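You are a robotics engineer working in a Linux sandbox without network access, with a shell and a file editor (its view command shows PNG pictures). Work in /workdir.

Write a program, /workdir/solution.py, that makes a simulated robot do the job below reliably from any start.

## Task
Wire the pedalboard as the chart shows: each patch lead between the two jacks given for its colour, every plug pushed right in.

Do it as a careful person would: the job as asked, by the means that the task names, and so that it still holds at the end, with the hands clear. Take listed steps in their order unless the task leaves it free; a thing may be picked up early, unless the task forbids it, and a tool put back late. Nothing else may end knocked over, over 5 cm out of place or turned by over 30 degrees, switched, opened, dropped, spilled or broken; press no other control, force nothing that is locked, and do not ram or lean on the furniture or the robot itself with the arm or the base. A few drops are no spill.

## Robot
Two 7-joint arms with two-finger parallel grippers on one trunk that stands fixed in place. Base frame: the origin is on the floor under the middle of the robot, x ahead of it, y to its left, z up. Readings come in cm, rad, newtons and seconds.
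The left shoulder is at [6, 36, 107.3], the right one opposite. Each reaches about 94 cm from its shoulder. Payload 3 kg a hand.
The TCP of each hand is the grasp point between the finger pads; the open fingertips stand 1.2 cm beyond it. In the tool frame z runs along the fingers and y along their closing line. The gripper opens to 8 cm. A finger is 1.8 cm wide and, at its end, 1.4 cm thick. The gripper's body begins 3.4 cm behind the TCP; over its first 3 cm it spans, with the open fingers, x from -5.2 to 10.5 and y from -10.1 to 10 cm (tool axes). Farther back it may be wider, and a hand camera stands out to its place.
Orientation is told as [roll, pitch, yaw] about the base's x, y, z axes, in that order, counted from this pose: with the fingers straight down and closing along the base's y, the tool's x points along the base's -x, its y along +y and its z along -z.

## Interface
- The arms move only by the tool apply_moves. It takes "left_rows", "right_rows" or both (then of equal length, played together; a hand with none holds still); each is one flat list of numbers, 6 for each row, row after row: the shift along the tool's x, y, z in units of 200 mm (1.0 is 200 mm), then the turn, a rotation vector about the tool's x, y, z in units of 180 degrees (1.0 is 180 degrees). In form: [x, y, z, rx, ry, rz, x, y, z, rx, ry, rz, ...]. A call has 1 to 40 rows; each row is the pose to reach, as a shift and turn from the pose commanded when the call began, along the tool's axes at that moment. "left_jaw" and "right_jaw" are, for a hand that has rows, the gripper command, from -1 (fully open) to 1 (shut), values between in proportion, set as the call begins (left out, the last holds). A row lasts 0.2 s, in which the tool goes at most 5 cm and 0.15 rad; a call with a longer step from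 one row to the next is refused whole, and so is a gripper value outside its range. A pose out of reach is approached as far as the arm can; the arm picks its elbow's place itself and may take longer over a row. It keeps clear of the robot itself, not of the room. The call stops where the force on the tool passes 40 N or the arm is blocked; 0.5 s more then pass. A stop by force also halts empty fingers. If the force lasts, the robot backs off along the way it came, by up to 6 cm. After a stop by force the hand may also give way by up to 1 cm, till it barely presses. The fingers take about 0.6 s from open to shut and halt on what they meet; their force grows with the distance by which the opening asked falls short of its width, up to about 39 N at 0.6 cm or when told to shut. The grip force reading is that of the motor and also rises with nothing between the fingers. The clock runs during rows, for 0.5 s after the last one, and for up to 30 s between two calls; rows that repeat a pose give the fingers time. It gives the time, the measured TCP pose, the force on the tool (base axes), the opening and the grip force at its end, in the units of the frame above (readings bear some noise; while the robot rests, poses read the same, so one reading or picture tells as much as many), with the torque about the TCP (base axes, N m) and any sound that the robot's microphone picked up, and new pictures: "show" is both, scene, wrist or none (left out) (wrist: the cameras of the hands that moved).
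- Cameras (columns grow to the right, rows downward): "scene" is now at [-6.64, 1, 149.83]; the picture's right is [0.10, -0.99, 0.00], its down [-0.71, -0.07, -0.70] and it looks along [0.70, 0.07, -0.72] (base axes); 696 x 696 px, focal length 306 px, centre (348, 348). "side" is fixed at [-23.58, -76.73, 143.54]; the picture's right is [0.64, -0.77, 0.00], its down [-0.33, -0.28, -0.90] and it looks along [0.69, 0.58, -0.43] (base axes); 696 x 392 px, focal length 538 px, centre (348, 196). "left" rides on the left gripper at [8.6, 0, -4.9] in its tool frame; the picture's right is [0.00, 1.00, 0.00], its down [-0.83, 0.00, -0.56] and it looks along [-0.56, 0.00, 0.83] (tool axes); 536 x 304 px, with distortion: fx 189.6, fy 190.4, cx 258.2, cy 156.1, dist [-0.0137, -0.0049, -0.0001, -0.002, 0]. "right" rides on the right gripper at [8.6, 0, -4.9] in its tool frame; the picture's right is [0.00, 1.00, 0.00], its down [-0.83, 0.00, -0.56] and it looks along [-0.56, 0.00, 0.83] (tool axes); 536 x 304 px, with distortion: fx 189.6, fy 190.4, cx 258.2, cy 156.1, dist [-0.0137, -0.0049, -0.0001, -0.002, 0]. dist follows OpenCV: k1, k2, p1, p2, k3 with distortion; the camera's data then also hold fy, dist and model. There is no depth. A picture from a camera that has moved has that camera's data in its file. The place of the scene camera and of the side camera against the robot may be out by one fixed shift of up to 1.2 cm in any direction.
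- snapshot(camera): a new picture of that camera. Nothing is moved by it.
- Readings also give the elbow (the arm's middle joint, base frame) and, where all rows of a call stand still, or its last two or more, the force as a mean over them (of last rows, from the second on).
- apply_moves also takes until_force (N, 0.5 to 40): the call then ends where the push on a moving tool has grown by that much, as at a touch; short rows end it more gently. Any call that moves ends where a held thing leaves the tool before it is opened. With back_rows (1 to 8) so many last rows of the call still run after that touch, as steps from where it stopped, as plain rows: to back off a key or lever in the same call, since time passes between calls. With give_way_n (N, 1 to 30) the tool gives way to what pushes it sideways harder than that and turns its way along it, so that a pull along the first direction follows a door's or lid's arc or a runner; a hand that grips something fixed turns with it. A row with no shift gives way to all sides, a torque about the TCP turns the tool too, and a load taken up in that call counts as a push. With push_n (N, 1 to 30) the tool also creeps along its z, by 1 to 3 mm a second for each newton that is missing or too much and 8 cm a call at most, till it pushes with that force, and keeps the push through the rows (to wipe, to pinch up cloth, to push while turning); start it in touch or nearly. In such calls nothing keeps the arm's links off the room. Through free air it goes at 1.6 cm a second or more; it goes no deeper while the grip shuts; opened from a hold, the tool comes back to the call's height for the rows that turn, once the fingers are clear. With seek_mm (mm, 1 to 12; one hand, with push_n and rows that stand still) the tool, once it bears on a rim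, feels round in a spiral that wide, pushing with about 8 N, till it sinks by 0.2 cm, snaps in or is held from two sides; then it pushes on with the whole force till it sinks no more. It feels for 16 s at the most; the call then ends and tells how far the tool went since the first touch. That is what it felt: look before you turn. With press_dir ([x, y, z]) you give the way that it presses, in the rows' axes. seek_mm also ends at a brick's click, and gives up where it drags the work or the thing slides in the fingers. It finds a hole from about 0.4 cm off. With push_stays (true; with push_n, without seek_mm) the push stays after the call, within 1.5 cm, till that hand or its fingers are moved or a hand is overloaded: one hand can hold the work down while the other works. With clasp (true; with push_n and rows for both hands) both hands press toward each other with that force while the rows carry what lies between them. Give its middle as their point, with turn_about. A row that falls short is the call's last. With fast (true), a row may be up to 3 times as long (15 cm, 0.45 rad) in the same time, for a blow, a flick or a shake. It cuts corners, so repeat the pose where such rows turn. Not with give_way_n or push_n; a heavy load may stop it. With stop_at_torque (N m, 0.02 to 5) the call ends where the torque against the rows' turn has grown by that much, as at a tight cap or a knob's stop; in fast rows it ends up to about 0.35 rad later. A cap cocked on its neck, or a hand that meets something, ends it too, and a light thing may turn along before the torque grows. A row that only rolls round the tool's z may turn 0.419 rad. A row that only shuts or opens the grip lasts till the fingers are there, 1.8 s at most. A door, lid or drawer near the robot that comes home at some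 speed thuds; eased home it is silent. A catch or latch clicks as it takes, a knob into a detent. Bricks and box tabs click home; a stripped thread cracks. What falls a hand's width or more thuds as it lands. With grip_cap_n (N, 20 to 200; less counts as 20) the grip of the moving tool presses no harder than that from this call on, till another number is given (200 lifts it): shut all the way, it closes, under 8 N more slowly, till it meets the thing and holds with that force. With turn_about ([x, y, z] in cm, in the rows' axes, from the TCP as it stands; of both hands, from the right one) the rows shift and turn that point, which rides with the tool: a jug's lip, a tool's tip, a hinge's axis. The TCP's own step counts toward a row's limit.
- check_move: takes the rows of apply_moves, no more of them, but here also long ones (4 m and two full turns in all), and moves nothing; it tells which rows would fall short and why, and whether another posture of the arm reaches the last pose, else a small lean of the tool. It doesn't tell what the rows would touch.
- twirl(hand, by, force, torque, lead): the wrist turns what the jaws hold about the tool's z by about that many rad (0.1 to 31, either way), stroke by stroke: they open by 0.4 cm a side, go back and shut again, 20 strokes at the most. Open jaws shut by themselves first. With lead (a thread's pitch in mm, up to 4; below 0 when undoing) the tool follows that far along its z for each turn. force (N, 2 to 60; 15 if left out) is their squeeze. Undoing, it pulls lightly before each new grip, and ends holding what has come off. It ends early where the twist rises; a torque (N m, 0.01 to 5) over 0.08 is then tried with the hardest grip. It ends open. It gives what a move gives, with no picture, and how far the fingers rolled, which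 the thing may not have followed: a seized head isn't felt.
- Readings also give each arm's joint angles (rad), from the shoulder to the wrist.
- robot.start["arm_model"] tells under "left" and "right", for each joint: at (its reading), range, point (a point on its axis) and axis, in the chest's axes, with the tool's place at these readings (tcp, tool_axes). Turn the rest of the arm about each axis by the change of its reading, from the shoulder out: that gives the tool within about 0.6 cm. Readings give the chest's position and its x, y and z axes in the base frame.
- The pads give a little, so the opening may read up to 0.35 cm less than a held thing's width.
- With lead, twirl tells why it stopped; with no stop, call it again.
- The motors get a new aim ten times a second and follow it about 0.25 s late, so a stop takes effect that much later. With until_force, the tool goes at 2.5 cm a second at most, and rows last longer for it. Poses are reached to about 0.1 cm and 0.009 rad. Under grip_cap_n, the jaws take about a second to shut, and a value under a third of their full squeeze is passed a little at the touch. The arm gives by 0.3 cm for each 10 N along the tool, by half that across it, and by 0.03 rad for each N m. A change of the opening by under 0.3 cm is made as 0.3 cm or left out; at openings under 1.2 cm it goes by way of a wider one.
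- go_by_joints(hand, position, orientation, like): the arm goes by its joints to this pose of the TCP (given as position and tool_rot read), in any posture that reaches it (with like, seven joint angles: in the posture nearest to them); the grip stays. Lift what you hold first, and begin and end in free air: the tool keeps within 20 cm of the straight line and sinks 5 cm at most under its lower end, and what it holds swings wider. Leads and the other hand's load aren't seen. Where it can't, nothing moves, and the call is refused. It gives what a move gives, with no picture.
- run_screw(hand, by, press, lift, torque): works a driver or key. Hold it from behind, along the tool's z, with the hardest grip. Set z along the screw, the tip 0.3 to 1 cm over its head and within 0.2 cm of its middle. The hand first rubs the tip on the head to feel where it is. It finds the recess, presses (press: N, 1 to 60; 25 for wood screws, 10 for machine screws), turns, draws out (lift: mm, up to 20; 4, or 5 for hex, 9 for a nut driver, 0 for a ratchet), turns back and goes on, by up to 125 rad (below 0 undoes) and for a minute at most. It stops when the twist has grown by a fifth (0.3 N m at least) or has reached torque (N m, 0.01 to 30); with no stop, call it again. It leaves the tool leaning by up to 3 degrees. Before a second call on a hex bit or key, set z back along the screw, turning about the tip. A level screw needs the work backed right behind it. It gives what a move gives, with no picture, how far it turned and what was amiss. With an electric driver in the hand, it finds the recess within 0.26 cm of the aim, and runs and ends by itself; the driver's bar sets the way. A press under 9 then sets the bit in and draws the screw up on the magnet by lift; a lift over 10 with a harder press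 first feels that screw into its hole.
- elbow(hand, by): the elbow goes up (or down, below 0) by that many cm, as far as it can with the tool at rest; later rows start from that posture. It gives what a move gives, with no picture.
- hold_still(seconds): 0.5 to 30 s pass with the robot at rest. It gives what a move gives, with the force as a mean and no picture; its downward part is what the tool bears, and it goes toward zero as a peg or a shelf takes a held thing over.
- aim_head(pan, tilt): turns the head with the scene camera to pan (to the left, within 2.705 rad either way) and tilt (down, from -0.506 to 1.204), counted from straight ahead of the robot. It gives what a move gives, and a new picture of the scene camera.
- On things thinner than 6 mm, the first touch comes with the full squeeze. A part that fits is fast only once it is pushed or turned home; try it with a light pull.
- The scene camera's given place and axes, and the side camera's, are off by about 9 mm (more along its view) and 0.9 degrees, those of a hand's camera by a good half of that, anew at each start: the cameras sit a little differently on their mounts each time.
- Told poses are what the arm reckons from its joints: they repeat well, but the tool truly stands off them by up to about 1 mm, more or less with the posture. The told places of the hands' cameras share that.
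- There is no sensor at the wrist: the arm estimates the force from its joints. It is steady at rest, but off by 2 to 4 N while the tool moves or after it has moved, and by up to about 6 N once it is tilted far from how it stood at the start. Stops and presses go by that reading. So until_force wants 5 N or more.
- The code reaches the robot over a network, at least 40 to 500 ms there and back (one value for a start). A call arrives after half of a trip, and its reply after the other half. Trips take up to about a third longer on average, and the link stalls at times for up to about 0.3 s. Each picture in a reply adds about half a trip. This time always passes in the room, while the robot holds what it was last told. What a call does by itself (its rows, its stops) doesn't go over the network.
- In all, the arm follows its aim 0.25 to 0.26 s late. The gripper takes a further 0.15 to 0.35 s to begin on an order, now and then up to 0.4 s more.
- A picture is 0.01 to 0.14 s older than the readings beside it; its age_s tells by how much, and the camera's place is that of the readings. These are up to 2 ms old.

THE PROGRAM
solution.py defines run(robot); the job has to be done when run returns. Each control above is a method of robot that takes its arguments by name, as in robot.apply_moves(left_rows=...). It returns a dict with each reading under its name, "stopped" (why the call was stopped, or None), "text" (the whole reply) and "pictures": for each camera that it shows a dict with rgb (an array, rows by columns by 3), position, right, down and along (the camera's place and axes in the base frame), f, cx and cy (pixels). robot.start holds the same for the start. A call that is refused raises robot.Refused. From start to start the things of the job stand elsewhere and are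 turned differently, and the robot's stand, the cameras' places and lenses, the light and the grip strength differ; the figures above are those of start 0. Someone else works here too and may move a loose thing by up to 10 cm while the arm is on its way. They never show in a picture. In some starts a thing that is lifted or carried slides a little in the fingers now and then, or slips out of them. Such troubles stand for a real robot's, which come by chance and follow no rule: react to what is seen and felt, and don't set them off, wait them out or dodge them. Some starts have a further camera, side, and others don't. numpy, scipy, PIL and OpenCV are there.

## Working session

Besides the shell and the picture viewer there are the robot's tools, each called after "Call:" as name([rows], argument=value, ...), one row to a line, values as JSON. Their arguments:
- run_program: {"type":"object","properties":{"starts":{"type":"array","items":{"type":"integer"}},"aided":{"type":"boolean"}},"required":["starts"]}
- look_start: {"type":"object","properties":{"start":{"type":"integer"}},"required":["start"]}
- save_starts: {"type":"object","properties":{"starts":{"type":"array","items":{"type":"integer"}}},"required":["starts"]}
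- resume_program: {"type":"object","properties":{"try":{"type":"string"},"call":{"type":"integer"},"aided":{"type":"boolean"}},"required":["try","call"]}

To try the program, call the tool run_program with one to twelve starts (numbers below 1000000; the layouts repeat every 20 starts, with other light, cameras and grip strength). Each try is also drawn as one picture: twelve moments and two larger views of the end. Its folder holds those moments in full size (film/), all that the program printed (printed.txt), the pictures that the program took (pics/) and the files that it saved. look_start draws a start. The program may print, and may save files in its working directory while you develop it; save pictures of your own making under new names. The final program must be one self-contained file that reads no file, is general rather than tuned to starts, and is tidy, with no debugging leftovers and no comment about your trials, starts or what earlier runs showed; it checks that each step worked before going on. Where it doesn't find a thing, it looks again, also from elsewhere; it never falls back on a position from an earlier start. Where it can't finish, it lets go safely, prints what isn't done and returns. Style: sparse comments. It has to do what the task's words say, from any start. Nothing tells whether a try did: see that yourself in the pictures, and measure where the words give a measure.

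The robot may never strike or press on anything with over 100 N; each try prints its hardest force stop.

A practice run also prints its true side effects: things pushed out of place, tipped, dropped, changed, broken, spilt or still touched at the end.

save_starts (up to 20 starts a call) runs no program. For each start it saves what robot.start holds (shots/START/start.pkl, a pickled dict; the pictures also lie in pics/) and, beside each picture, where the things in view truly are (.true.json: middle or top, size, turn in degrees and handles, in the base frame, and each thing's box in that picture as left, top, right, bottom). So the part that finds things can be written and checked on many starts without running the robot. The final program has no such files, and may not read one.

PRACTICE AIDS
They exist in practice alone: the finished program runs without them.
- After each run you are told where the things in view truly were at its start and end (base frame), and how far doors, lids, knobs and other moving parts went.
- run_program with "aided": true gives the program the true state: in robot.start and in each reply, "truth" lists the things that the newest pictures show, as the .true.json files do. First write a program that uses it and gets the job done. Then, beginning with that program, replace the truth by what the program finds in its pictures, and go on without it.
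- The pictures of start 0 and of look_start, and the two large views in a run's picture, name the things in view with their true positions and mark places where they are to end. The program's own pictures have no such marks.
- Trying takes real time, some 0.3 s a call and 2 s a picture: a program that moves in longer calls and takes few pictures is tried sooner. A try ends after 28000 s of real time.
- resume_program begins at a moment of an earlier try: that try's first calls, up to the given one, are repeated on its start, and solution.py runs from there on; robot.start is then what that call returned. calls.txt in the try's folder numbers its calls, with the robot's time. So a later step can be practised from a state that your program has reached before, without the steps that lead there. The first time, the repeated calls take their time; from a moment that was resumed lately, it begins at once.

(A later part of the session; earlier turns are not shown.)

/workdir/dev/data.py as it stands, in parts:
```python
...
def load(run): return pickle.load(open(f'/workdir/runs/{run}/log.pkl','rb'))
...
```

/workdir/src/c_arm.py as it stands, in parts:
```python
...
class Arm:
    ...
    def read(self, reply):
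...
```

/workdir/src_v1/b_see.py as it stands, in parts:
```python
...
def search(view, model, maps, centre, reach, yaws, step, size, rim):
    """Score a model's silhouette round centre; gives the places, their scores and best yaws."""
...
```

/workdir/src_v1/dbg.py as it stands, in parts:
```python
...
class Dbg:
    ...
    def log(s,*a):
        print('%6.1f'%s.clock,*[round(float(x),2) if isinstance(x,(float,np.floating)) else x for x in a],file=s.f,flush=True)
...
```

Call:
run_program(starts=[3,0,2,4,8,9,10,11,16,17,18,19], aided=true)

```text
start 3: the program ran to its end; ended at 602 s after 224 calls; force stops 0; side effects: none; picture: runs/023_start3/film.png
truly, at the start (base frame, cm): red patch lead middle [61.7, -12.5, 76.2]; red jack plug middle [73.7, -10.8, 76.6], turned -90.0 degrees; red jack plug middle [73.7, -14.2, 76.6], turned -90.0 degrees; yellow patch lead middle [61.7, 1.9, 76.2]; yellow jack plug middle [73.7, 3.6, 76.6], turned -90.0 degrees; yellow jack plug middle [73.7, 0.2, 76.6], turned -90.0 degrees; blue patch lead middle [61.7, -26.9, 76.2]; blue jack plug middle [73.7, -25.2, 76.6], turned -90.0 degrees; blue jack plug middle [73.7, -28.6, 76.6], turned -90.0 degrees; green patch lead middle [61.7, -5.3, 76.2]; green jack plug middle [73.7, -3.6, 76.6], turned -90.0 degrees; green jack plug middle [73.7, -7.0, 76.6], turned -90.0 degrees; white patch lead middle [61.7, -19.7, 76.2]; white jack plug middle [73.7, -18.0, 76.6], turned -90.0 degrees; white jack plug middle [73.7, -21.4, 76.6], turned -90.0 degrees; pedalboard middle [72.8, 33.0, 80.1], turned -90.0 degrees
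truly, at the end (base frame, cm): red patch lead middle [61.7, -12.5, 76.2]; red jack plug middle [73.7, -10.7, 76.6], turned -90.0 degrees; red jack plug middle [73.7, -14.2, 76.6], turned -90.0 degrees; yellow patch lead middle [55.9, 48.7, 78.3]; yellow jack plug middle [67.1, 50.2, 80.3], turned -90.0 degrees; yellow jack plug middle [67.1, 44.3, 80.3], turned -90.0 degrees; blue patch lead middle [59.1, -13.9, 76.5]; blue jack plug middle [59.8, -2.5, 76.6], turned -18.0 degrees; blue jack plug middle [61.7, -1.6, 76.6], turned -1.0 degrees; green patch lead middle [56.9, 18.9, 78.3]; green jack plug middle [67.2, 25.3, 80.3], turned -90.0 degrees; green jack plug middle [67.3, 12.2, 80.3], turned -90.0 degrees; white patch lead middle [55.7, 26.8, 77.5]; white jack plug middle [67.1, 31.2, 80.3], turned -90.0 degrees; white jack plug middle [67.3, 21.7, 80.3], turned -90.0 degrees; tax form middle [58.5, -77.0, 75.6], its own corners [[42.1, -71.0, 73.5], [48.6, -91.6, 75.1], [75.1, -83.0, 75.8], [68.4, -62.4, 75.8]], 100% lying open
the left hand was held up (None); trying again
the left hand was held up (None); trying again
the left hand was held up (None); trying again
the left hand was held up (None); trying again
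the left hand was held up (None); trying again
the left hand was held up (None); trying again
the white plug missed its jack; trying again
the right hand was held up (None); trying again
the right hand was held up (None); trying again
no blue plug can be grasped; trying again
no blue plug can be grasped; trying again
no blue plug can be grasped; trying again
no blue plug can be grasped; trying again
plugged 6

start 0: the program ran to its end; ended at 785 s after 250 calls; force stops 0; side effects: none; picture: runs/023_start0/film.png
truly, at the start (base frame, cm): red patch lead middle [61.7, -17.5, 76.2]; red jack plug middle [73.7, -15.8, 76.6], turned -90.0 degrees; red jack plug middle [73.7, -19.3, 76.6], turned -90.0 degrees; yellow patch lead middle [61.7, -3.1, 76.2]; yellow jack plug middle [73.7, -1.4, 76.6], turned -90.0 degrees; yellow jack plug middle [73.7, -4.9, 76.6], turned -90.0 degrees; blue patch lead middle [61.7, -32.0, 76.2]; blue jack plug middle [73.7, -30.2, 76.6], turned -90.0 degrees; blue jack plug middle [73.7, -33.7, 76.6], turned -90.0 degrees; green patch lead middle [61.7, -10.3, 76.2]; green jack plug middle [73.7, -8.6, 76.6], turned -90.0 degrees; green jack plug middle [73.7, -12.1, 76.6], turned -90.0 degrees; white patch lead middle [61.7, -24.7, 76.2]; white jack plug middle [73.7, -23.0, 76.6], turned -90.0 degrees; white jack plug middle [73.7, -26.5, 76.6], turned -90.0 degrees; lead board middle [65.3, -17.5, 75.4], turned -90.0 degrees
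truly, at the end (base frame, cm): red patch lead middle [58.3, 39.3, 78.9]; red jack plug middle [67.7, 29.8, 80.3], turned -91.0 degrees; red jack plug middle [67.7, 48.8, 80.3], turned -90.0 degrees; yellow patch lead middle [56.9, 44.6, 78.2]; yellow jack plug middle [67.7, 45.2, 80.3], turned -90.0 degrees; yellow jack plug middle [67.7, 39.3, 80.3], turned -91.0 degrees; blue patch lead middle [59.5, 23.3, 79.5]; blue jack plug middle [67.6, 35.7, 80.3], turned -91.0 degrees; blue jack plug middle [67.6, 10.8, 80.3], turned -90.0 degrees; green patch lead middle [57.1, 14.0, 78.4]; green jack plug middle [67.6, 20.3, 80.3], turned -90.0 degrees; green jack plug middle [67.6, 7.2, 80.3], turned -91.0 degrees; white patch lead middle [56.6, 21.8, 78.1]; white jack plug middle [67.5, 26.2, 80.3], turned -90.0 degrees; white jack plug middle [67.5, 16.7, 80.3], turned -91.0 degrees
plugged 10

start 2: the program ran to its end; ended at 690 s after 269 calls; force stops 0; side effects: none; picture: runs/023_start2/film.png
truly, at the start (base frame, cm): red patch lead middle [66.7, -17.5, 76.2]; red jack plug middle [78.7, -15.8, 76.6], turned -90.0 degrees; red jack plug middle [78.7, -19.2, 76.6], turned -90.0 degrees; yellow patch lead middle [66.7, -3.1, 76.2]; yellow jack plug middle [78.7, -1.4, 76.6], turned -90.0 degrees; yellow jack plug middle [78.7, -4.8, 76.6], turned -90.0 degrees; blue patch lead middle [66.7, -31.9, 76.2]; blue jack plug middle [78.7, -30.2, 76.6], turned -90.0 degrees; blue jack plug middle [78.7, -33.6, 76.6], turned -90.0 degrees; green patch lead middle [66.7, -10.3, 76.2]; green jack plug middle [78.7, -8.6, 76.6], turned -90.0 degrees; green jack plug middle [78.7, -12.0, 76.6], turned -90.0 degrees; white patch lead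 middle [66.7, -24.7, 76.2]; white jack plug middle [78.7, -23.0, 76.6], turned -90.0 degrees; white jack plug middle [78.7, -26.4, 76.6], turned -90.0 degrees; wiring board middle [71.5, 28.0, 75.4], turned -90.0 degrees
truly, at the end (base frame, cm): red patch lead middle [62.6, 39.3, 78.9]; red jack plug middle [71.8, 29.8, 80.3], turned -91.0 degrees; red jack plug middle [72.0, 48.7, 80.3], turned -90.0 degrees; yellow patch lead middle [60.8, 43.5, 77.7]; yellow jack plug middle [72.0, 45.1, 80.3], turned -90.0 degrees; yellow jack plug middle [71.9, 39.3, 80.3], turned -91.0 degrees; blue patch lead middle [61.2, -15.7, 76.7]; blue jack plug middle [61.8, -4.8, 76.6], turned -17.0 degrees; blue jack plug middle [63.6, -3.3, 76.6], turned -12.0 degrees; green patch lead middle [73.5, -3.4, 76.4]; green jack plug middle [63.1, -8.9, 76.6], turned 102.0 degrees; green jack plug middle [78.2, -13.1, 76.6], turned -134.0 degrees; white patch lead middle [60.4, 21.6, 77.6]; white jack plug middle [71.9, 26.1, 80.3], turned -90.0 degrees; white jack plug middle [71.9, 16.6, 80.3], turned -90.0 degrees
the yellow plug is not where it was; trying again
no yellow plug can be grasped; trying again
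the right hand was held up (None); trying again
the right hand was held up (None); trying again
the green plug is not where it was; trying again
no green plug can be grasped; trying again
no green plug can be grasped; trying again
no green plug can be grasped; trying again
no green plug can be grasped; trying again
the right hand was held up (None); trying again
the right hand was held up (None); trying again
the right hand was held up (None); trying again
the right hand was held up (None); trying again
no blue plug can be grasped; trying again
no blue plug can be grasped; trying again
plugged 6

start 4: the program ran to its end; ended at 641 s after 230 calls; force stops 0; side effects: none; picture: runs/023_start4/film.png
truly, at the start (base frame, cm): red patch lead middle [56.7, -27.5, 76.2]; red jack plug middle [68.7, -25.8, 76.6], turned -90.0 degrees; red jack plug middle [68.7, -29.2, 76.6], turned -90.0 degrees; yellow patch lead middle [56.7, -13.1, 76.2]; yellow jack plug middle [68.7, -11.4, 76.6], turned -90.0 degrees; yellow jack plug middle [68.7, -14.8, 76.6], turned -90.0 degrees; blue patch lead middle [56.7, -41.9, 76.2]; blue jack plug middle [68.7, -40.2, 76.6], turned -90.0 degrees; blue jack plug middle [68.7, -43.6, 76.6], turned -90.0 degrees; green patch lead middle [56.7, -20.3, 76.2]; green jack plug middle [68.7, -18.6, 76.6], turned -90.0 degrees; green jack plug middle [68.7, -22.0, 76.6], turned -90.0 degrees; white patch lead middle [56.7, -34.7, 76.2]; white jack plug middle [68.7, -33.0, 76.6], turned -90.0 degrees; white jack plug middle [68.7, -36.4, 76.6], turned -90.0 degrees; pedalboard middle [67.8, 18.0, 80.1], turned -90.0 degrees
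truly, at the end (base frame, cm): red patch lead middle [53.3, 29.8, 78.3]; red jack plug middle [62.4, 38.9, 80.3], turned -90.0 degrees; red jack plug middle [62.4, 19.9, 80.3], turned -90.0 degrees; yellow patch lead middle [51.2, 33.7, 78.1]; yellow jack plug middle [62.4, 35.2, 80.3], turned -90.0 degrees; yellow jack plug middle [62.4, 29.4, 80.3], turned -91.0 degrees; blue patch lead middle [53.6, 13.4, 79.4]; blue jack plug middle [62.3, 0.9, 80.3], turned -91.0 degrees; blue jack plug middle [62.4, 25.8, 80.3], turned -90.0 degrees; green patch lead middle [52.0, 4.3, 78.1]; green jack plug middle [62.3, 10.3, 80.3], turned -90.0 degrees; green jack plug middle [62.2, -2.7, 80.3], turned -91.0 degrees; white patch lead middle [49.6, 16.1, 76.9]; white jack plug middle [48.7, 3.2, 75.7], turned 175.0 degrees; white jack plug middle [62.4, 16.3, 80.3], turned -90.0 degrees; lead board middle [60.3, -27.5, 75.4], turned -90.0 degrees
no yellow plug can be grasped; trying again
the white plug is not where it was; trying again
the white plug is not where it was; trying again
the right hand was held up (None); trying again
the white plug is not where it was; trying again
the white plug is not where it was; trying again
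plugged 9

start 8: the program ran to its end; ended at 703 s after 251 calls; force stops 0; side effects: none; picture: runs/023_start8/film.png
truly, at the start (base frame, cm): red patch lead middle [61.7, -27.5, 76.2]; red jack plug middle [73.7, -25.8, 76.6], turned -90.0 degrees; red jack plug middle [73.7, -29.2, 76.6], turned -90.0 degrees; yellow patch lead middle [61.7, -13.1, 76.2]; yellow jack plug middle [73.7, -11.4, 76.6], turned -90.0 degrees; yellow jack plug middle [73.7, -14.8, 76.6], turned -90.0 degrees; blue patch lead middle [61.7, -41.9, 76.2]; blue jack plug middle [73.7, -40.2, 76.6], turned -90.0 degrees; blue jack plug middle [73.7, -43.6, 76.6], turned -90.0 degrees; green patch lead middle [61.7, -20.3, 76.2]; green jack plug middle [73.7, -18.6, 76.6], turned -90.0 degrees; green jack plug middle [73.7, -22.0, 76.6], turned -90.0 degrees; white patch lead middle [61.7, -34.7, 76.2]; white jack plug middle [73.7, -33.0, 76.6], turned -90.0 degrees; white jack plug middle [73.7, -36.4, 76.6], turned -90.0 degrees; lead board middle [65.3, -27.5, 75.4], turned -90.0 degrees
truly, at the end (base frame, cm): red patch lead middle [57.7, 29.2, 78.9]; red jack plug middle [67.3, 19.8, 80.3], turned -91.0 degrees; red jack plug middle [67.3, 38.8, 80.3], turned -89.0 degrees; yellow patch lead middle [56.2, 32.6, 77.6]; yellow jack plug middle [67.3, 29.3, 80.3], turned -90.0 degrees; yellow jack plug middle [67.3, 35.2, 80.3], turned -90.0 degrees; blue patch lead middle [58.3, 13.2, 80.0]; blue jack plug middle [67.2, 0.8, 80.3], turned -90.0 degrees; blue jack plug middle [67.3, 25.7, 80.3], turned -89.0 degrees; green patch lead middle [56.8, 4.0, 78.2]; green jack plug middle [67.1, 10.3, 80.3], turned -90.0 degrees; green jack plug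 middle [67.2, -2.8, 80.3], turned -91.0 degrees; white patch lead middle [56.3, 11.3, 78.1]; white jack plug middle [67.3, 6.7, 80.3], turned -91.0 degrees; white jack plug middle [67.3, 16.2, 80.3], turned -90.0 degrees
plugged 10

start 9: the program ran to its end; ended at 438 s after 160 calls; force stops 0; side effects: none; picture: runs/023_start9/film.png
truly, at the start (base frame, cm): red patch lead middle [71.7, -7.5, 76.2]; red jack plug middle [83.7, -5.8, 76.6], turned -90.0 degrees; red jack plug middle [83.7, -9.3, 76.6], turned -90.0 degrees; yellow patch lead middle [71.7, 6.8, 76.2]; yellow jack plug middle [83.8, 8.6, 76.6], turned -90.0 degrees; yellow jack plug middle [83.8, 5.1, 76.6], turned -90.0 degrees; blue patch lead middle [71.7, -22.0, 76.2]; blue jack plug middle [83.7, -20.2, 76.6], turned -90.0 degrees; blue jack plug middle [83.7, -23.7, 76.6], turned -90.0 degrees; green patch lead middle [71.7, -0.3, 76.2]; green jack plug middle [83.7, 1.4, 76.6], turned -90.0 degrees; green jack plug middle [83.7, -2.1, 76.6], turned -90.0 degrees; white patch lead middle [71.7, -14.7, 76.2]; white jack plug middle [83.7, -13.0, 76.6], turned -90.0 degrees; white jack plug middle [83.7, -16.5, 76.6], turned -90.0 degrees; lead board middle [75.3, -7.5, 75.4], turned -90.0 degrees
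truly, at the end (base frame, cm): red patch lead middle [59.3, 17.1, 74.6]; red jack plug middle [69.5, 12.7, 76.6], turned -124.0 degrees; red jack plug middle [70.9, 14.7, 76.6], turned -95.0 degrees; yellow patch lead middle [71.7, 6.8, 76.2]; yellow jack plug middle [83.8, 8.6, 76.6], turned -90.0 degrees; yellow jack plug middle [83.8, 5.1, 76.6], turned -90.0 degrees; blue patch lead middle [68.2, 33.1, 78.9]; blue jack plug middle [76.8, 20.8, 80.3], turned -90.0 degrees; blue jack plug middle [76.7, 45.7, 80.3], turned -89.0 degrees; green patch lead middle [71.7, -0.3, 76.2]; green jack plug middle [83.7, 1.4, 76.6], turned -90.0 degrees; green jack plug middle [83.7, -2.1, 76.6], turned -90.0 degrees; white patch lead middle [65.9, 31.2, 78.3]; white jack plug middle [76.9, 26.7, 80.3], turned -91.0 degrees; white jack plug middle [76.9, 36.2, 80.3], turned -90.0 degrees
no yellow plug can be grasped; trying again
no yellow plug can be grasped; trying again
no yellow plug can be grasped; trying again
no yellow plug can be grasped; trying again
no yellow plug can be grasped; trying again
no yellow plug can be grasped; trying again
no red plug can be grasped; trying again
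no red plug can be grasped; trying again
no red plug can be grasped; trying again
no red plug can be grasped; trying again
no red plug can be grasped; trying again
no green plug can be grasped; trying again
no green plug can be grasped; trying again
no green plug can be grasped; trying again
no green plug can be grasped; trying again
no green plug can be grasped; trying again
no green plug can be grasped; trying again
plugged 4

start 10: the program crashed; ended at 329 s after 136 calls; force stops 0; side effects: rig red lead a is still touched; picture: runs/023_start10/film.png
truly, at the start (base frame, cm): red patch lead middle [61.7, -27.5, 76.2]; red jack plug middle [73.7, -25.8, 76.6], turned -90.0 degrees; red jack plug middle [73.7, -29.2, 76.6], turned -90.0 degrees; yellow patch lead middle [61.7, -13.1, 76.2]; yellow jack plug middle [73.7, -11.4, 76.6], turned -90.0 degrees; yellow jack plug middle [73.7, -14.8, 76.6], turned -90.0 degrees; blue patch lead middle [61.7, -41.9, 76.2]; blue jack plug middle [73.7, -40.2, 76.6], turned -90.0 degrees; blue jack plug middle [73.7, -43.6, 76.6], turned -90.0 degrees; green patch lead middle [61.7, -20.3, 76.2]; green jack plug middle [73.7, -18.6, 76.6], turned -90.0 degrees; green jack plug middle [73.7, -22.0, 76.6], turned -90.0 degrees; white patch lead middle [61.7, -34.7, 76.2]; white jack plug middle [73.7, -33.0, 76.6], turned -90.0 degrees; white jack plug middle [73.7, -36.4, 76.6], turned -90.0 degrees; pedalboard middle [72.8, 18.0, 80.1], turned -90.0 degrees
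truly, at the end (base frame, cm): red patch lead middle [51.3, 26.1, 79.7]; red jack plug middle [60.1, 32.7, 88.9], turned -99.0 degrees; red jack plug middle [58.0, 10.2, 76.6], turned -143.0 degrees; yellow patch lead middle [55.7, 32.6, 77.5]; yellow jack plug middle [66.6, 29.3, 80.3], turned -90.0 degrees; yellow jack plug middle [66.7, 35.2, 80.3], turned -90.0 degrees; blue patch lead middle [61.7, -41.9, 76.2]; blue jack plug middle [73.7, -40.2, 76.6], turned -90.0 degrees; blue jack plug middle [73.7, -43.6, 76.6], turned -90.0 degrees; green patch lead middle [61.7, -20.3, 76.2]; green jack plug middle [73.7, -18.6, 76.6], turned -90.0 degrees; green jack plug middle [73.7, -22.0, 76.6], turned -90.0 degrees; white patch lead middle [61.7, -34.7, 76.2]; white jack plug middle [73.7, -33.0, 76.6], turned -90.0 degrees; white jack plug middle [73.7, -36.4, 76.6], turned -90.0 degrees; wiring board middle [66.6, 18.0, 75.4], turned -90.0 degrees
 was held up (None); trying again
the left hand was held up (None)
the left hand was held up (None); trying again
the left hand was held up (None)
the left hand was held up (None); trying again
the left hand was held up (None)
the left hand was held up (None); trying again
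the left hand was held up (None)
the left hand was held up (None); trying again
the left hand was held up (None)
the left hand was held up (None); trying again
the left hand was held up (None)
the left hand was held up (None); trying again
the left hand was held up (None)
the left hand was held up (None); trying again
the left hand was held up (None)
the left hand was held up (None); trying again
the left hand was held up (None)
the left hand was held up (None); trying again
the left hand was held up (None)
the left hand was held up (None); trying again
the left hand was held up (None)
the left hand was held up (None); trying again
the left hand was held up (None)
the left hand was held up (None); trying again
the left hand was held up (None)
the left hand was held up (None); trying again
the left hand was held up (None)
the left hand was held up (None); trying again
the left hand was held up (None)
the left hand was held up (None); trying again
the left hand was held up (None)
the left hand was held up (None); trying again
the left hand was held up (None)
the left hand was held up (None); trying again
the left hand was held up (None)
the left hand was held up (None); trying again
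the left hand was held up (None)
the left hand was held up (None); trying again
the left hand was held up (None)
the left hand was held up (None); trying again
the left hand was held up (None)
the left hand was held up (None); trying again
the left hand was held up (None)
the left hand was held up (None); trying again
the left hand was held up (None)
the left hand was held up (None)
Traceback (most recent call last):
  File "solution.py", line 1060, in run
    job.park(arm)
    ~~~~~~~~^^^^^
  File "solution.py", line 560, in park
    self.cross(arm, arm.home, attitude(0), **options)
    ~~~~~~~~~~^^^^^^^^^^^^^^^^^^^^^^^^^^^^^^^^^^^^^^^
  File "solution.py", line 556, in cross
    raise Trouble(f"the {arm.side} hand was held up ({arm.stopped})")
<run_path>.Trouble: the left hand was held up (None)

start 11: the program ran to its end; ended at 486 s after 185 calls; force stops 0; side effects: none; picture: runs/023_start11/film.png
truly, at the start (base frame, cm): red patch lead middle [51.7, -12.5, 76.2]; red jack plug middle [63.7, -10.8, 76.6], turned -90.0 degrees; red jack plug middle [63.7, -14.2, 76.6], turned -90.0 degrees; yellow patch lead middle [51.7, 1.9, 76.2]; yellow jack plug middle [63.7, 3.6, 76.6], turned -90.0 degrees; yellow jack plug middle [63.7, 0.2, 76.6], turned -90.0 degrees; blue patch lead middle [51.7, -26.9, 76.2]; blue jack plug middle [63.7, -25.2, 76.6], turned -90.0 degrees; blue jack plug middle [63.7, -28.6, 76.6], turned -90.0 degrees; green patch lead middle [51.7, -5.3, 76.2]; green jack plug middle [63.7, -3.6, 76.6], turned -90.0 degrees; green jack plug middle [63.7, -7.0, 76.6], turned -90.0 degrees; white patch lead middle [51.7, -19.7, 76.2]; white jack plug middle [63.7, -18.0, 76.6], turned -90.0 degrees; white jack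 plug middle [63.7, -21.4, 76.6], turned -90.0 degrees; pedalboard middle [62.2, 34.8, 80.1], turned -89.0 degrees
truly, at the end (base frame, cm): red patch lead middle [51.7, -12.5, 76.2]; red jack plug middle [63.7, -10.8, 76.6], turned -90.0 degrees; red jack plug middle [63.7, -14.2, 76.6], turned -90.0 degrees; yellow patch lead middle [45.0, 48.2, 77.9]; yellow jack plug middle [56.3, 45.7, 80.3], turned -88.0 degrees; yellow jack plug middle [56.1, 51.6, 80.3], turned -87.0 degrees; blue patch lead middle [49.7, 29.4, 78.7]; blue jack plug middle [56.5, 42.1, 80.3], turned -87.0 degrees; blue jack plug middle [57.6, 17.3, 80.3], turned -88.0 degrees; green patch lead middle [46.9, 19.9, 78.2]; green jack plug middle [57.4, 13.7, 80.3], turned -88.0 degrees; green jack plug middle [57.2, 26.7, 80.3], turned -87.0 degrees; white patch lead middle [44.7, 22.6, 76.6]; white jack plug middle [53.3, 31.4, 76.6], turned -58.0 degrees; white jack plug middle [57.2, 23.1, 80.3], turned -87.0 degrees; pedalboard middle [63.0, 34.7, 80.1], turned -88.0 degrees
the left hand was held up (None); trying again
the left hand was held up (None); trying again
the left hand was held up (None); trying again
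the left hand was held up (None); trying again
the left hand was held up (None); trying again
the left hand was held up (None); trying again
no white plug can be grasped; trying again
no white plug can be grasped; trying again
no white plug can be grasped; trying again
no white plug can be grasped; trying again
no white plug can be grasped; trying again
plugged 7

start 16: the program ran to its end; ended at 603 s after 223 calls; force stops 0; side effects: none; picture: runs/023_start16/film.png
truly, at the start (base frame, cm): red patch lead middle [71.7, -22.5, 76.2]; red jack plug middle [83.7, -20.8, 76.6], turned -90.0 degrees; red jack plug middle [83.7, -24.2, 76.6], turned -90.0 degrees; yellow patch lead middle [71.7, -8.1, 76.2]; yellow jack plug middle [83.7, -6.4, 76.6], turned -90.0 degrees; yellow jack plug middle [83.7, -9.8, 76.6], turned -90.0 degrees; blue patch lead middle [71.7, -36.9, 76.2]; blue jack plug middle [83.7, -35.2, 76.6], turned -90.0 degrees; blue jack plug middle [83.7, -38.6, 76.6], turned -90.0 degrees; green patch lead middle [71.7, -15.3, 76.2]; green jack plug middle [83.7, -13.6, 76.6], turned -90.0 degrees; green jack plug middle [83.7, -17.0, 76.6], turned -90.0 degrees; white patch lead middle [71.7, -29.7, 76.2]; white jack plug middle [83.7, -28.0, 76.6], turned -90.0 degrees; white jack plug middle [83.7, -31.4, 76.6], turned -90.0 degrees; red electric guitar middle [31.0, 77.1, 164.1], turned 0.0 degrees
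truly, at the end (base frame, cm): red patch lead middle [66.2, 34.1, 77.7]; red jack plug middle [76.9, 43.7, 80.3], turned -90.0 degrees; red jack plug middle [76.9, 24.8, 80.3], turned -90.0 degrees; yellow patch lead middle [58.9, 15.2, 74.1]; yellow jack plug middle [70.0, 15.0, 76.6], turned -102.0 degrees; yellow jack plug middle [70.9, 13.5, 76.6], turned -92.0 degrees; blue patch lead middle [70.3, -24.7, 76.5]; blue jack plug middle [70.1, -6.5, 76.6], turned -7.0 degrees; blue jack plug middle [83.1, -37.7, 76.6], turned -132.0 degrees; green patch lead middle [68.7, -21.2, 76.2]; green jack plug middle [73.1, -10.4, 76.6], turned -34.0 degrees; green jack plug middle [70.9, -9.4, 76.6], turned -5.0 degrees; white patch lead middle [66.1, 16.3, 77.9]; white jack plug middle [76.9, 11.7, 80.3], turned -90.0 degrees; white jack plug middle [76.8, 21.2, 80.3], turned -90.0 degrees; red electric guitar middle [31.0, 77.1, 164.1], turned 0.0 degrees
no yellow plug can be grasped; trying again
no yellow plug can be grasped; trying again
no yellow plug can be grasped; trying again
no yellow plug can be grasped; trying again
no yellow plug can be grasped; trying again
the white plug missed its jack; trying again
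the right hand was held up (None); trying again
the right hand was held up (None); trying again
no green plug can be grasped; trying again
no green plug can be grasped; trying again
no green plug can be grasped; trying again
no green plug can be grasped; trying again
the right hand was held up (None); trying again
the blue plug is not where it was; trying again
the blue plug is not where it was; trying again
the blue plug is not where it was; trying again
the blue plug is not where it was; trying again
the blue plug is not where it was; trying again
plugged 4

start 17: the program crashed; ended at 567 s after 220 calls; force stops 0; side effects: red guitar is still touched; picture: runs/023_start17/film.png
truly, at the start (base frame, cm): red patch lead middle [62.2, -28.1, 76.2]; red jack plug middle [74.2, -26.1, 76.6], turned -89.0 degrees; red jack plug middle [74.3, -29.6, 76.6], turned -89.0 degrees; yellow patch lead middle [62.0, -13.7, 76.2]; yellow jack plug middle [74.0, -11.7, 76.6], turned -89.0 degrees; yellow jack plug middle [74.1, -15.2, 76.6], turned -89.0 degrees; blue patch lead middle [62.4, -42.5, 76.2]; blue jack plug middle [74.4, -40.5, 76.6], turned -89.0 degrees; blue jack plug middle [74.5, -44.0, 76.6], turned -89.0 degrees; green patch lead middle [62.1, -20.8, 76.2]; green jack plug middle [74.1, -18.9, 76.6], turned -89.0 degrees; green jack plug middle [74.2, -22.4, 76.6], turned -89.0 degrees; white patch lead middle [62.3, -35.2, 76.2]; white jack plug middle [74.3, -33.3, 76.6], turned -89.0 degrees; white jack plug middle [74.4, -36.8, 76.6], turned -89.0 degrees; lead board middle [65.8, -28.0, 75.4], turned -89.0 degrees
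truly, at the end (base frame, cm): red patch lead middle [57.3, 30.8, 78.9]; red jack plug middle [66.7, 21.3, 80.3], turned -91.0 degrees; red jack plug middle [67.0, 40.3, 80.3], turned -90.0 degrees; yellow patch lead middle [55.3, 34.3, 77.3]; yellow jack plug middle [66.8, 36.7, 80.3], turned -91.0 degrees; yellow jack plug middle [66.7, 30.8, 80.3], turned -91.0 degrees; blue patch lead middle [62.4, -42.5, 76.2]; blue jack plug middle [74.4, -40.5, 76.6], turned -89.0 degrees; blue jack plug middle [74.5, -44.0, 76.6], turned -89.0 degrees; green patch lead middle [55.9, 5.0, 78.4]; green jack plug middle [66.4, -1.3, 80.3], turned -90.0 degrees; green jack plug middle [66.5, 11.8, 80.3], turned -90.0 degrees; white patch lead middle [55.2, 13.3, 77.4]; white jack plug middle [66.7, 17.7, 80.3], turned -91.0 degrees; white jack plug middle [66.6, 8.2, 80.3], turned -91.0 degrees; wiring board middle [66.5, 19.5, 75.4], turned -91.0 degrees
the left hand was held up (stopped in row 12 (left hand): the arm was blocked; the commanded pose is now the measured one); trying again
the left hand was held up (stopped in row 6 (left hand): the arm was blocked; the commanded pose is now the measured one); trying again
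the left hand was held up (stopped in row 12 (left hand): the arm was blocked; the commanded pose is now the measured one); trying again
the left hand was held up (stopped in row 5 (left hand): the arm was blocked; the commanded pose is now the measured one); trying again
the left hand was held up (stopped in row 4 (left hand): the arm was blocked; the commanded pose is now the measured one); trying again
the left hand was held up (stopped in row 3 (left hand): the arm was blocked; the commanded pose is now the measured one); trying again
the left hand was held up (stopped in row 3 (left hand): the arm was blocked; the commanded pose is now the measured one); trying again
the left hand was held up (stopped in row 4 (left hand): the arm was blocked (forearm on something outside); the commanded pose is now the measured one); trying again
the left hand was held up (stopped in row 7 (left hand): the arm was blocked; the commanded pose is now the measured one)
Traceback (most recent call last):
  File "solution.py", line 1060, in run
    job.park(arm)
    ~~~~~~~~^^^^^
  File "solution.py", line 560, in park
    self.cross(arm, arm.home, attitude(0), **options)
    ~~~~~~~~~~^^^^^^^^^^^^^^^^^^^^^^^^^^^^^^^^^^^^^^^
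  File "solution.py", line 556, in cross
    raise Trouble(f"the {arm.side} hand was held up ({arm.stopped})")
<run_path>.Trouble: the left hand was held up (stopped in row 2 (left hand): the arm was blocked (forearm on something outside); the commanded pose is now the measured one)

start 18: the program ran to its end; ended at 521 s after 193 calls; force stops 0; side effects: none; picture: runs/023_start18/film.png
truly, at the start (base frame, cm): red patch lead middle [51.7, -17.5, 76.2]; red jack plug middle [63.7, -15.8, 76.6], turned -90.0 degrees; red jack plug middle [63.7, -19.2, 76.6], turned -90.0 degrees; yellow patch lead middle [51.7, -3.1, 76.2]; yellow jack plug middle [63.7, -1.4, 76.6], turned -90.0 degrees; yellow jack plug middle [63.7, -4.8, 76.6], turned -90.0 degrees; blue patch lead middle [51.7, -31.9, 76.2]; blue jack plug middle [63.7, -30.2, 76.6], turned -90.0 degrees; blue jack plug middle [63.7, -33.6, 76.6], turned -90.0 degrees; green patch lead middle [51.7, -10.3, 76.2]; green jack plug middle [63.7, -8.6, 76.6], turned -90.0 degrees; green jack plug middle [63.7, -12.0, 76.6], turned -90.0 degrees; white patch lead middle [51.7, -24.7, 76.2]; white jack plug middle [63.7, -23.0, 76.6], turned -90.0 degrees; white jack plug middle [63.7, -26.4, 76.6], turned -90.0 degrees; wiring chart middle [77.9, -17.5, 89.3], turned -90.0 degrees
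truly, at the end (base frame, cm): red patch lead middle [51.7, -17.5, 76.2]; red jack plug middle [63.7, -15.8, 76.6], turned -90.0 degrees; red jack plug middle [63.7, -19.2, 76.6], turned -90.0 degrees; yellow patch lead middle [45.8, 43.8, 77.6]; yellow jack plug middle [56.9, 40.8, 80.3], turned -90.0 degrees; yellow jack plug middle [56.9, 46.7, 80.3], turned -90.0 degrees; blue patch lead middle [48.9, 24.6, 79.2]; blue jack plug middle [56.9, 37.2, 80.3], turned -89.0 degrees; blue jack plug middle [57.0, 12.3, 80.3], turned -90.0 degrees; green patch lead middle [46.7, 15.3, 78.0]; green jack plug middle [56.9, 8.7, 80.3], turned -90.0 degrees; green jack plug middle [56.9, 21.8, 80.3], turned -90.0 degrees; white patch lead middle [45.5, 22.8, 77.3]; white jack plug middle [56.9, 27.7, 80.3], turned -90.0 degrees; white jack plug middle [56.9, 18.2, 80.3], turned -90.0 degrees; pedalboard middle [63.1, 29.5, 80.1], turned -90.0 degrees
the left hand was held up (None); trying again
the left hand was held up (None); trying again
the left hand was held up (None); trying again
the left hand was held up (None); trying again
the left hand was held up (None); trying again
the left hand was held up (None); trying again
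plugged 8

start 19: the program ran to its end; ended at 665 s after 230 calls; force stops 0; side effects: none; picture: runs/023_start19/film.png
truly, at the start (base frame, cm): red patch lead middle [56.7, -27.5, 76.2]; red jack plug middle [68.7, -25.8, 76.6], turned -90.0 degrees; red jack plug middle [68.7, -29.2, 76.6], turned -90.0 degrees; yellow patch lead middle [56.7, -13.1, 76.2]; yellow jack plug middle [68.7, -11.4, 76.6], turned -90.0 degrees; yellow jack plug middle [68.7, -14.8, 76.6], turned -90.0 degrees; blue patch lead middle [56.7, -41.9, 76.2]; blue jack plug middle [68.7, -40.2, 76.6], turned -90.0 degrees; blue jack plug middle [68.7, -43.6, 76.6], turned -90.0 degrees; green patch lead middle [56.7, -20.3, 76.2]; green jack plug middle [68.7, -18.6, 76.6], turned -90.0 degrees; green jack plug middle [68.7, -22.0, 76.6], turned -90.0 degrees; white patch lead middle [56.7, -34.7, 76.2]; white jack plug middle [68.7, -33.0, 76.6], turned -90.0 degrees; white jack plug middle [68.7, -36.4, 76.6], turned -90.0 degrees; pedalboard middle [67.8, 18.0, 80.1], turned -90.0 degrees
truly, at the end (base frame, cm): red patch lead middle [53.5, 29.8, 78.3]; red jack plug middle [62.6, 38.8, 80.3], turned -90.0 degrees; red jack plug middle [62.6, 19.8, 80.3], turned -90.0 degrees; yellow patch lead middle [51.4, 33.6, 78.1]; yellow jack plug middle [62.6, 35.2, 80.3], turned -90.0 degrees; yellow jack plug middle [62.6, 29.3, 80.3], turned -91.0 degrees; blue patch lead middle [53.5, 13.3, 79.8]; blue jack plug middle [62.4, 0.9, 80.3], turned -91.0 degrees; blue jack plug middle [62.5, 25.7, 80.3], turned -89.0 degrees; green patch lead middle [52.0, 4.1, 78.2]; green jack plug middle [62.4, 10.3, 80.3], turned -90.0 degrees; green jack plug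 middle [62.4, -2.8, 80.3], turned -90.0 degrees; white patch lead middle [51.8, 11.5, 77.8]; white jack plug middle [62.5, 6.7, 80.3], turned -90.0 degrees; white jack plug middle [62.5, 16.2, 80.3], turned -90.0 degrees; lead board middle [60.3, -27.5, 75.4], turned -90.0 degrees
plugged 10
```

```bash
cd /workdir && cat > dev/tr.py <<'E'
import sys,re
run=sys.argv[1];pat=sys.argv[2];n=int(sys.argv[3]) if len(sys.argv)>3 else 2;mx=int(sys.argv[4]) if len(sys.argv)>4 else 2
import glob
for d in sorted(glob.glob(f'/workdir/runs/{run}*')):
    L=open(d+'/log.txt').read().splitlines()
    hits=[i for i,l in enumerate(L) if re.search(pat,l)]
    if hits: print('==',d.split('/')[-1],len(hits))
    for i in hits[:mx]:
        for l in L[max(0,i-n):i+1]: print(re.sub(r' +',' ',l.replace('array','').replace('<_run_code',''))[:170])
E
python3 dev/tr.py 023 "TROUBLE.*held up" 3 1
```

```text
== 023_start10 23
 256.7 hang [('r', [62.9, 15.0, 123.7], 130), ('r', [56.7, 14.1, 83.8], 4)]
 261.2 . swing_over l [ 59.5 8.03 109.73] [ -0.8 -44.2 -0.1] [-1.3 1.2 1.8] 1.26 
 263.2 . face<insert l [60.39 19.02 94.77] [ -0.5 -24.4 0.2] [-1.1 1.3 1.8] 1.26 pic34 inhand [ 1.2 -0.01 -0.78] tilt 99
 263.2 TROUBLE the left hand was held up (None)
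== 023_start11 6
 136.0 . grip<release l [54.67 45.86 81.3 ] [ 0.1 -15.2 1.2] [ 1. 0. -2.] 2.27 
 137.6 . shift<release l [54.64 45.89 84.76] [ 0.1 -15.1 1.2] [ 0.5 -2.1 -1.5] 2.27 pic24
 141.6 . table_view<hunt l [61.37 -5.42 89.62] [-0.1 -1.4 1.3] [ 0.3 -0.4 -0.3] 2.27 pic25
 141.6 TROUBLE the left hand was held up (None)
== 023_start16 3
 442.5 hang [('g', [72.1, -9.7, 83.5], 4), ('g', [78.6, -11.1, 123.8], 130)]
 447.8 . swing_over r [66.04 -9.1 94.72] [ 0. -15.2 0.2] [-2.6 2.3 -1.8] 1.24 
 449.5 . face<insert r [70.35 2.91 89.85] [ -0.2 -14.9 -0.1] [-2.1 1.3 -0.9] 1.24 pic59 inhand [ 1.35 -0. -0.85] tilt 90
 449.5 TROUBLE the right hand was held up (None)
== 023_start17 8
 440.8 . grip<release l [65.31 8.28 81.27] [ -0.2 -14.9 -0.7] [-1.3 0.6 -0.9] 2.27 
 442.4 . shift<release l [65.27 8.28 84.74] [ -0.2 -14.9 -0.6] [-0.6 1. -2.3] 2.27 pic54
 445.5 . park<table_view l [ 50.7 35.79 100.9 ] [-0.4 -6.2 -0.5] [-0.6 0.1 -0.9] 2.27 stopped in row 12 (left hand): the arm was blocked; the comm 
 445.5 TROUBLE the left hand was held up (stopped in row 12 (left hand): the arm was blocked; the commanded pose is now the measured one)
== 023_start18 6
 147.1 . grip<release l [54.91 40.93 81.25] [ -0.2 -14.9 -0.3] [-1.4 1.2 1.2] 2.27 
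 148.7 . shift<release l [54.89 40.89 84.75] [ -0.2 -14.9 -0.3] [ 0.4 0.8 -0.7] 2.27 pic24
 152.7 . table_view<hunt l [59.77 -6.52 89.44] [ 0.1 -3. -0.5] [-1.9 2.9 0. ] 2.27 pic25
 152.7 TROUBLE the left hand was held up (None)
== 023_start2 6
 351.0 hang [('w', [68.8, 4.9, 83.5], 4), ('w', [75.3, 4.5, 123.8], 130)]
 351.9 . swing_over<pass_on r [ 73.87 4.64 123.48] [ -0.6 -55. 0.8] [-1.1 -0.2 0.2] 1.26 
 355.3 . put_down<pass_on r [65.17 6.36 90.02] [ 0.4 -16.4 0. ] [-0.2 1. 0.1] 1.26 
 355.3 TROUBLE the right hand was held up (None)
== 023_start3 8
 164.0 . grip<release l [65.59 50.28 81.2 ] [ 0. -14.8 0. ] [ 0.1 0.9 -0.7] 2.24 
 165.7 . shift<release l [65.55 50.28 84.7 ] [ 0. -14.8 0. ] [ 0.9 0.2 -1. ] 2.24 pic24
 169.7 . table_view<hunt l [67.89 -1.58 89.37] [ 0.3 -2.7 0.3] [-0.4 0. -0.2] 2.24 pic25
 169.7 TROUBLE the left hand was held up (None)
== 023_start4 1
 381.4 spot white [(0.54, ([ 47.97, 4.36, 76.62, -90. ])), (0.43, ([ 42.07, -13.94, 76.62, -105. ])), (0.39, ([ 35.02, -25.24, 76.62, 60. ]))]
 381.4 PLAN white right [ 42.07 -13.94 76.62 -105. ] 7 -21.6 True
 385.0 . pick r [ 42.17 -12.39 89.21] [ -3.2 -10. -69.5] [ 3.3 1.2 -0.7] 2.88 pic49
 385.0 TROUBLE the right hand was held up (None)
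```

```bash
cd /workdir && python3 - <<'E'
import pickle,numpy as np
np.set_printoptions(precision=3,suppress=True,linewidth=200)
import glob
f=sorted(glob.glob('shots/*/start.pkl'))[0]
s=pickle.load(open(f,'rb'))
print(f,[k for k in s])
for side in ('left',):
    m=s['arm_model'][side]
    for k in m: print(k,np.array(m[k]))
for run,idx in (('023_start10',(33,34,35)),('023_start11',(24,25,26)),('023_start17',(53,54,55,56)),('023_start3',(24,25,26)),('023_start16',(58,59,60))):
    L=pickle.load(open(f'runs/{run}/log.pkl','rb'))
    for i in idx:
        if i>=len(L): continue
        tag,side,m,g,r=L[i]
        print(run,i,tag,side,r[side+'_position'],np.array(r[side+'_joint angles']),r[side+'_elbow'],[k for k in r if k not in ('pictures','truth') and 'left' not in k and 'right' not in k])
E
head -c 1500 runs/023_start10/calls.txt; ls runs/023_start10
```

```text
shots/0/start.pkl ['stopped', 'text', 'clock', 'left_position', 'left_tool_rot', 'left_wrist_force', 'left_moment', 'left_grip_width', 'left_gripper_force', 'left_joint angles', 'left_elbow', 'right_position', 'right_tool_rot', 'right_wrist_force', 'right_moment', 'right_grip_width', 'right_gripper_force', 'right_joint angles', 'right_elbow', 'chest position', 'chest axes', 'head pan, tilt', 'pictures', 'arm_model']
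at [-0.581 -0.425 -0.012  2.379 -0.005  1.189 -0.591]
range [[-2.862  2.862]
 [-1.728  1.728]
 [-2.862  2.862]
 [ 0.105  3.037]
 [-2.862  2.862]
 [-0.576  3.124]
 [-3.648  2.077]]
point [[ 6.   36.    0.  ]
 [ 6.   36.    0.  ]
 [-4.89 28.85 28.79]
 [ 1.34 33.06 32.19]
 [33.47 54.63 25.48]
 [33.47 54.63 25.48]
 [40.76 59.52 14.77]]
axis [[ 0.     0.    -1.   ]
 [-0.549  0.836  0.   ]
 [ 0.344  0.226 -0.911]
 [-0.558  0.83  -0.005]
 [-0.77  -0.516  0.374]
 [-0.556  0.831  0.   ]
 [ 0.001  0.001  1.   ]]
slides [False False False False False False False]
tcp [40.75 59.51  4.77]
tool_axes [[-1.     0.001  0.001]
 [ 0.001  1.    -0.001]
 [-0.001 -0.001 -1.   ]]
023_start10 33 grip<pick left [54.83, 10.8, 77.41] [ 0.192  0.553  0.276  2.309  0.246  0.093 -0.927] [28.51, 29.3, 129.99] ['stopped', 'clock', 'chest position', 'chest axes', 'head pan, tilt']
023_start10 34 face<insert left [60.39, 19.02, 94.77] [ 0.415  0.438 -0.028  1.758  2.878 -0.564 -2.552] [25.2, 27.79, 132.4] ['stopped', 'clock', 'chest position', 'chest axes', 'head pan, tilt']
023_start10 35 table_view<hunt left [56.97, 13.97, 91.03] [ 0.072  0.522  0.428  1.773  2.84  -0.572 -3.112] [27.99, 31.01, 130.89] ['stopped', 'clock', 'chest position', 'chest axes', 'head pan, tilt']
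023_start11 24 shift<release left [54.64, 45.89, 84.76] [ 1.852 -0.463 -2.224  2.468 -1.103  0.279  0.606] [17.4, 52.01, 133.3] ['stopped', 'clock', 'chest position', 'chest axes', 'head pan, tilt']
023_start11 25 table_view<hunt left [61.37, -5.42, 89.62] [ 2.855 -1.433 -1.63   1.548 -1.454  1.506  1.278] [38.41, 36.91, 111.19] ['stopped', 'clock', 'chest position', 'chest axes', 'head pan, tilt']
023_start11 26 table_view<hunt left [61.38, -5.51, 89.62] [ 2.857 -1.497 -1.571  1.545 -1.522  1.562  1.281] [38.62, 36.89, 109.6] ['stopped', 'clock', 'chest position', 'chest axes', 'head pan, tilt']
023_start17 53 insert<_run_code left [61.35, 8.33, 81.22] [ 2.674 -0.922 -2.164  1.99  -1.393  0.77   1.337] [34.0, 42.48, 122.69] ['stopped', 'clock', 'chest position', 'chest axes', 'head pan, tilt', 'stops so far']
023_start17 54 shift<release left [65.27, 8.28, 84.74] [ 2.609 -1.026 -2.023  1.88  -1.4    0.925  1.241] [34.7, 44.29, 120.6] ['stopped', 'clock', 'chest position', 'chest axes', 'head pan, tilt', 'stops so far']
023_start17 55 table_view<hunt right [72.68, -18.92, 89.46] [ 0.771  0.738 -0.637  1.611  0.51   0.967 -0.026] [28.19, -21.32, 126.21] ['stopped', 'clock', 'chest position', 'chest axes', 'head pan, tilt', 'stops so far']
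023_start17 56 pick right [72.92, -22.4, 81.36] [ 0.735  0.792 -0.532  1.827  0.689  0.428 -0.22 ] [29.19, -20.69, 124.42] ['stopped', 'clock', 'chest position', 'chest axes', 'head pan, tilt', 'stops so far']
023_start3 24 shift<release left [65.55, 50.28, 84.7] [ 1.983 -0.738 -2.255  2.08  -1.025  0.506  0.419] [21.9, 56.48, 127.21] ['stopped', 'clock', 'chest position', 'chest axes', 'head pan, tilt']
023_start3 25 table_view<hunt left [67.89, -1.58, 89.37] [ 2.857 -1.471 -1.616  1.396 -1.51   1.527  1.115] [38.49, 36.9, 110.09] ['stopped', 'clock', 'chest position', 'chest axes', 'head pan, tilt']
023_start3 26 table_view<hunt left [67.89, -1.58, 89.41] [ 2.855 -1.489 -1.597  1.398 -1.531  1.541  1.115] [38.6, 37.0, 109.7] ['stopped', 'clock', 'chest position', 'chest axes', 'head pan, tilt']
023_start16 58 grip<pick right [82.41, -17.08, 77.48] [ 2.7   -1.578 -1.845  1.187 -1.665  1.129  0.803] [37.99, -42.31, 104.9] ['stopped', 'clock', 'chest position', 'chest axes', 'head pan, tilt']
023_start16 59 face<insert right [70.35, 2.91, 89.85] [ 2.859 -1.571 -1.532  1.44  -1.815  1.506  1.161] [38.61, -36.89, 107.59] ['stopped', 'clock', 'chest position', 'chest axes', 'head pan, tilt']
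023_start16 60 table_view<hunt right [67.98, -11.09, 89.77] [ 2.543 -1.333 -1.693  1.639 -1.339  1.438  1.007] [36.19, -46.69, 113.79] ['stopped', 'clock', 'chest position', 'chest axes', 'head pan, tilt']
1 3.9 s apply_moves
2 6.2 s apply_moves
3 7.9 s aim_head
4 12.6 s apply_moves
5 15.2 s apply_moves
6 17.4 s apply_moves
7 19.7 s apply_moves
8 24.8 s apply_moves
9 28.9 s apply_moves
10 30.9 s apply_moves
11 33.0 s apply_moves
12 36.4 s apply_moves
13 39.0 s apply_moves
14 46.0 s apply_moves
15 50.4 s apply_moves
16 52.0 s apply_moves
17 54.2 s apply_moves
18 56.5 s apply_moves
19 61.1 s apply_moves
20 65.8 s apply_moves
21 66.2 s snapshot
22 71.7 s apply_moves
23 74.5 s apply_moves
24 76.8 s apply_moves
25 79.0 s apply_moves
26 80.7 s apply_moves
27 85.6 s apply_moves
28 89.2 s apply_moves
29 92.2 s apply_moves
30 93.7 s apply_moves
31 96.0 s apply_moves
32 98.3 s apply_moves
33 102.9 s apply_moves
34 105.6 s apply_moves
35 105.9 s snapshot
36 111.4 s apply_moves
37 113.5 s apply_moves
38 115.6 s apply_moves
39 116.8 s apply_moves
40 118.5 s apply_moves
41 123.0 s apply_moves
42 127.1 s apply_moves
43 131.1 s apply_moves
44 135.2 s apply_moves
45 139.2 s apply_moves
46 140.3 s apply_moves
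47 142.4 s apply_moves
48 144.3 s apply_moves
49 146.9 s apply_moves
50 150.5 s apply_moves
51 152.1 s apply_moves
52 154.3 s apply_moves
53 156.6 s apply_moves
54 159.8 s apply_moves
55 161.9 s apply_moves
56 163.2 s apply_moves
57 164.7 s apply_moves
58 169.2 s apply_moves
59 173.2 s apply_moves
60 177.3 s apply_moves
61 181.4 s apply_moves
62 182.4 s apply_moves
63 184.7 s apply_moves
64 186.6 s apply_moves
65 190.3 s apply_moves
66 194.0 s apply_moves
67 198.8 s apply_moves
68 200.3 s acalls.txt
film
film.png
log.pkl
log.txt
pics
printed.txt
solution.py
```

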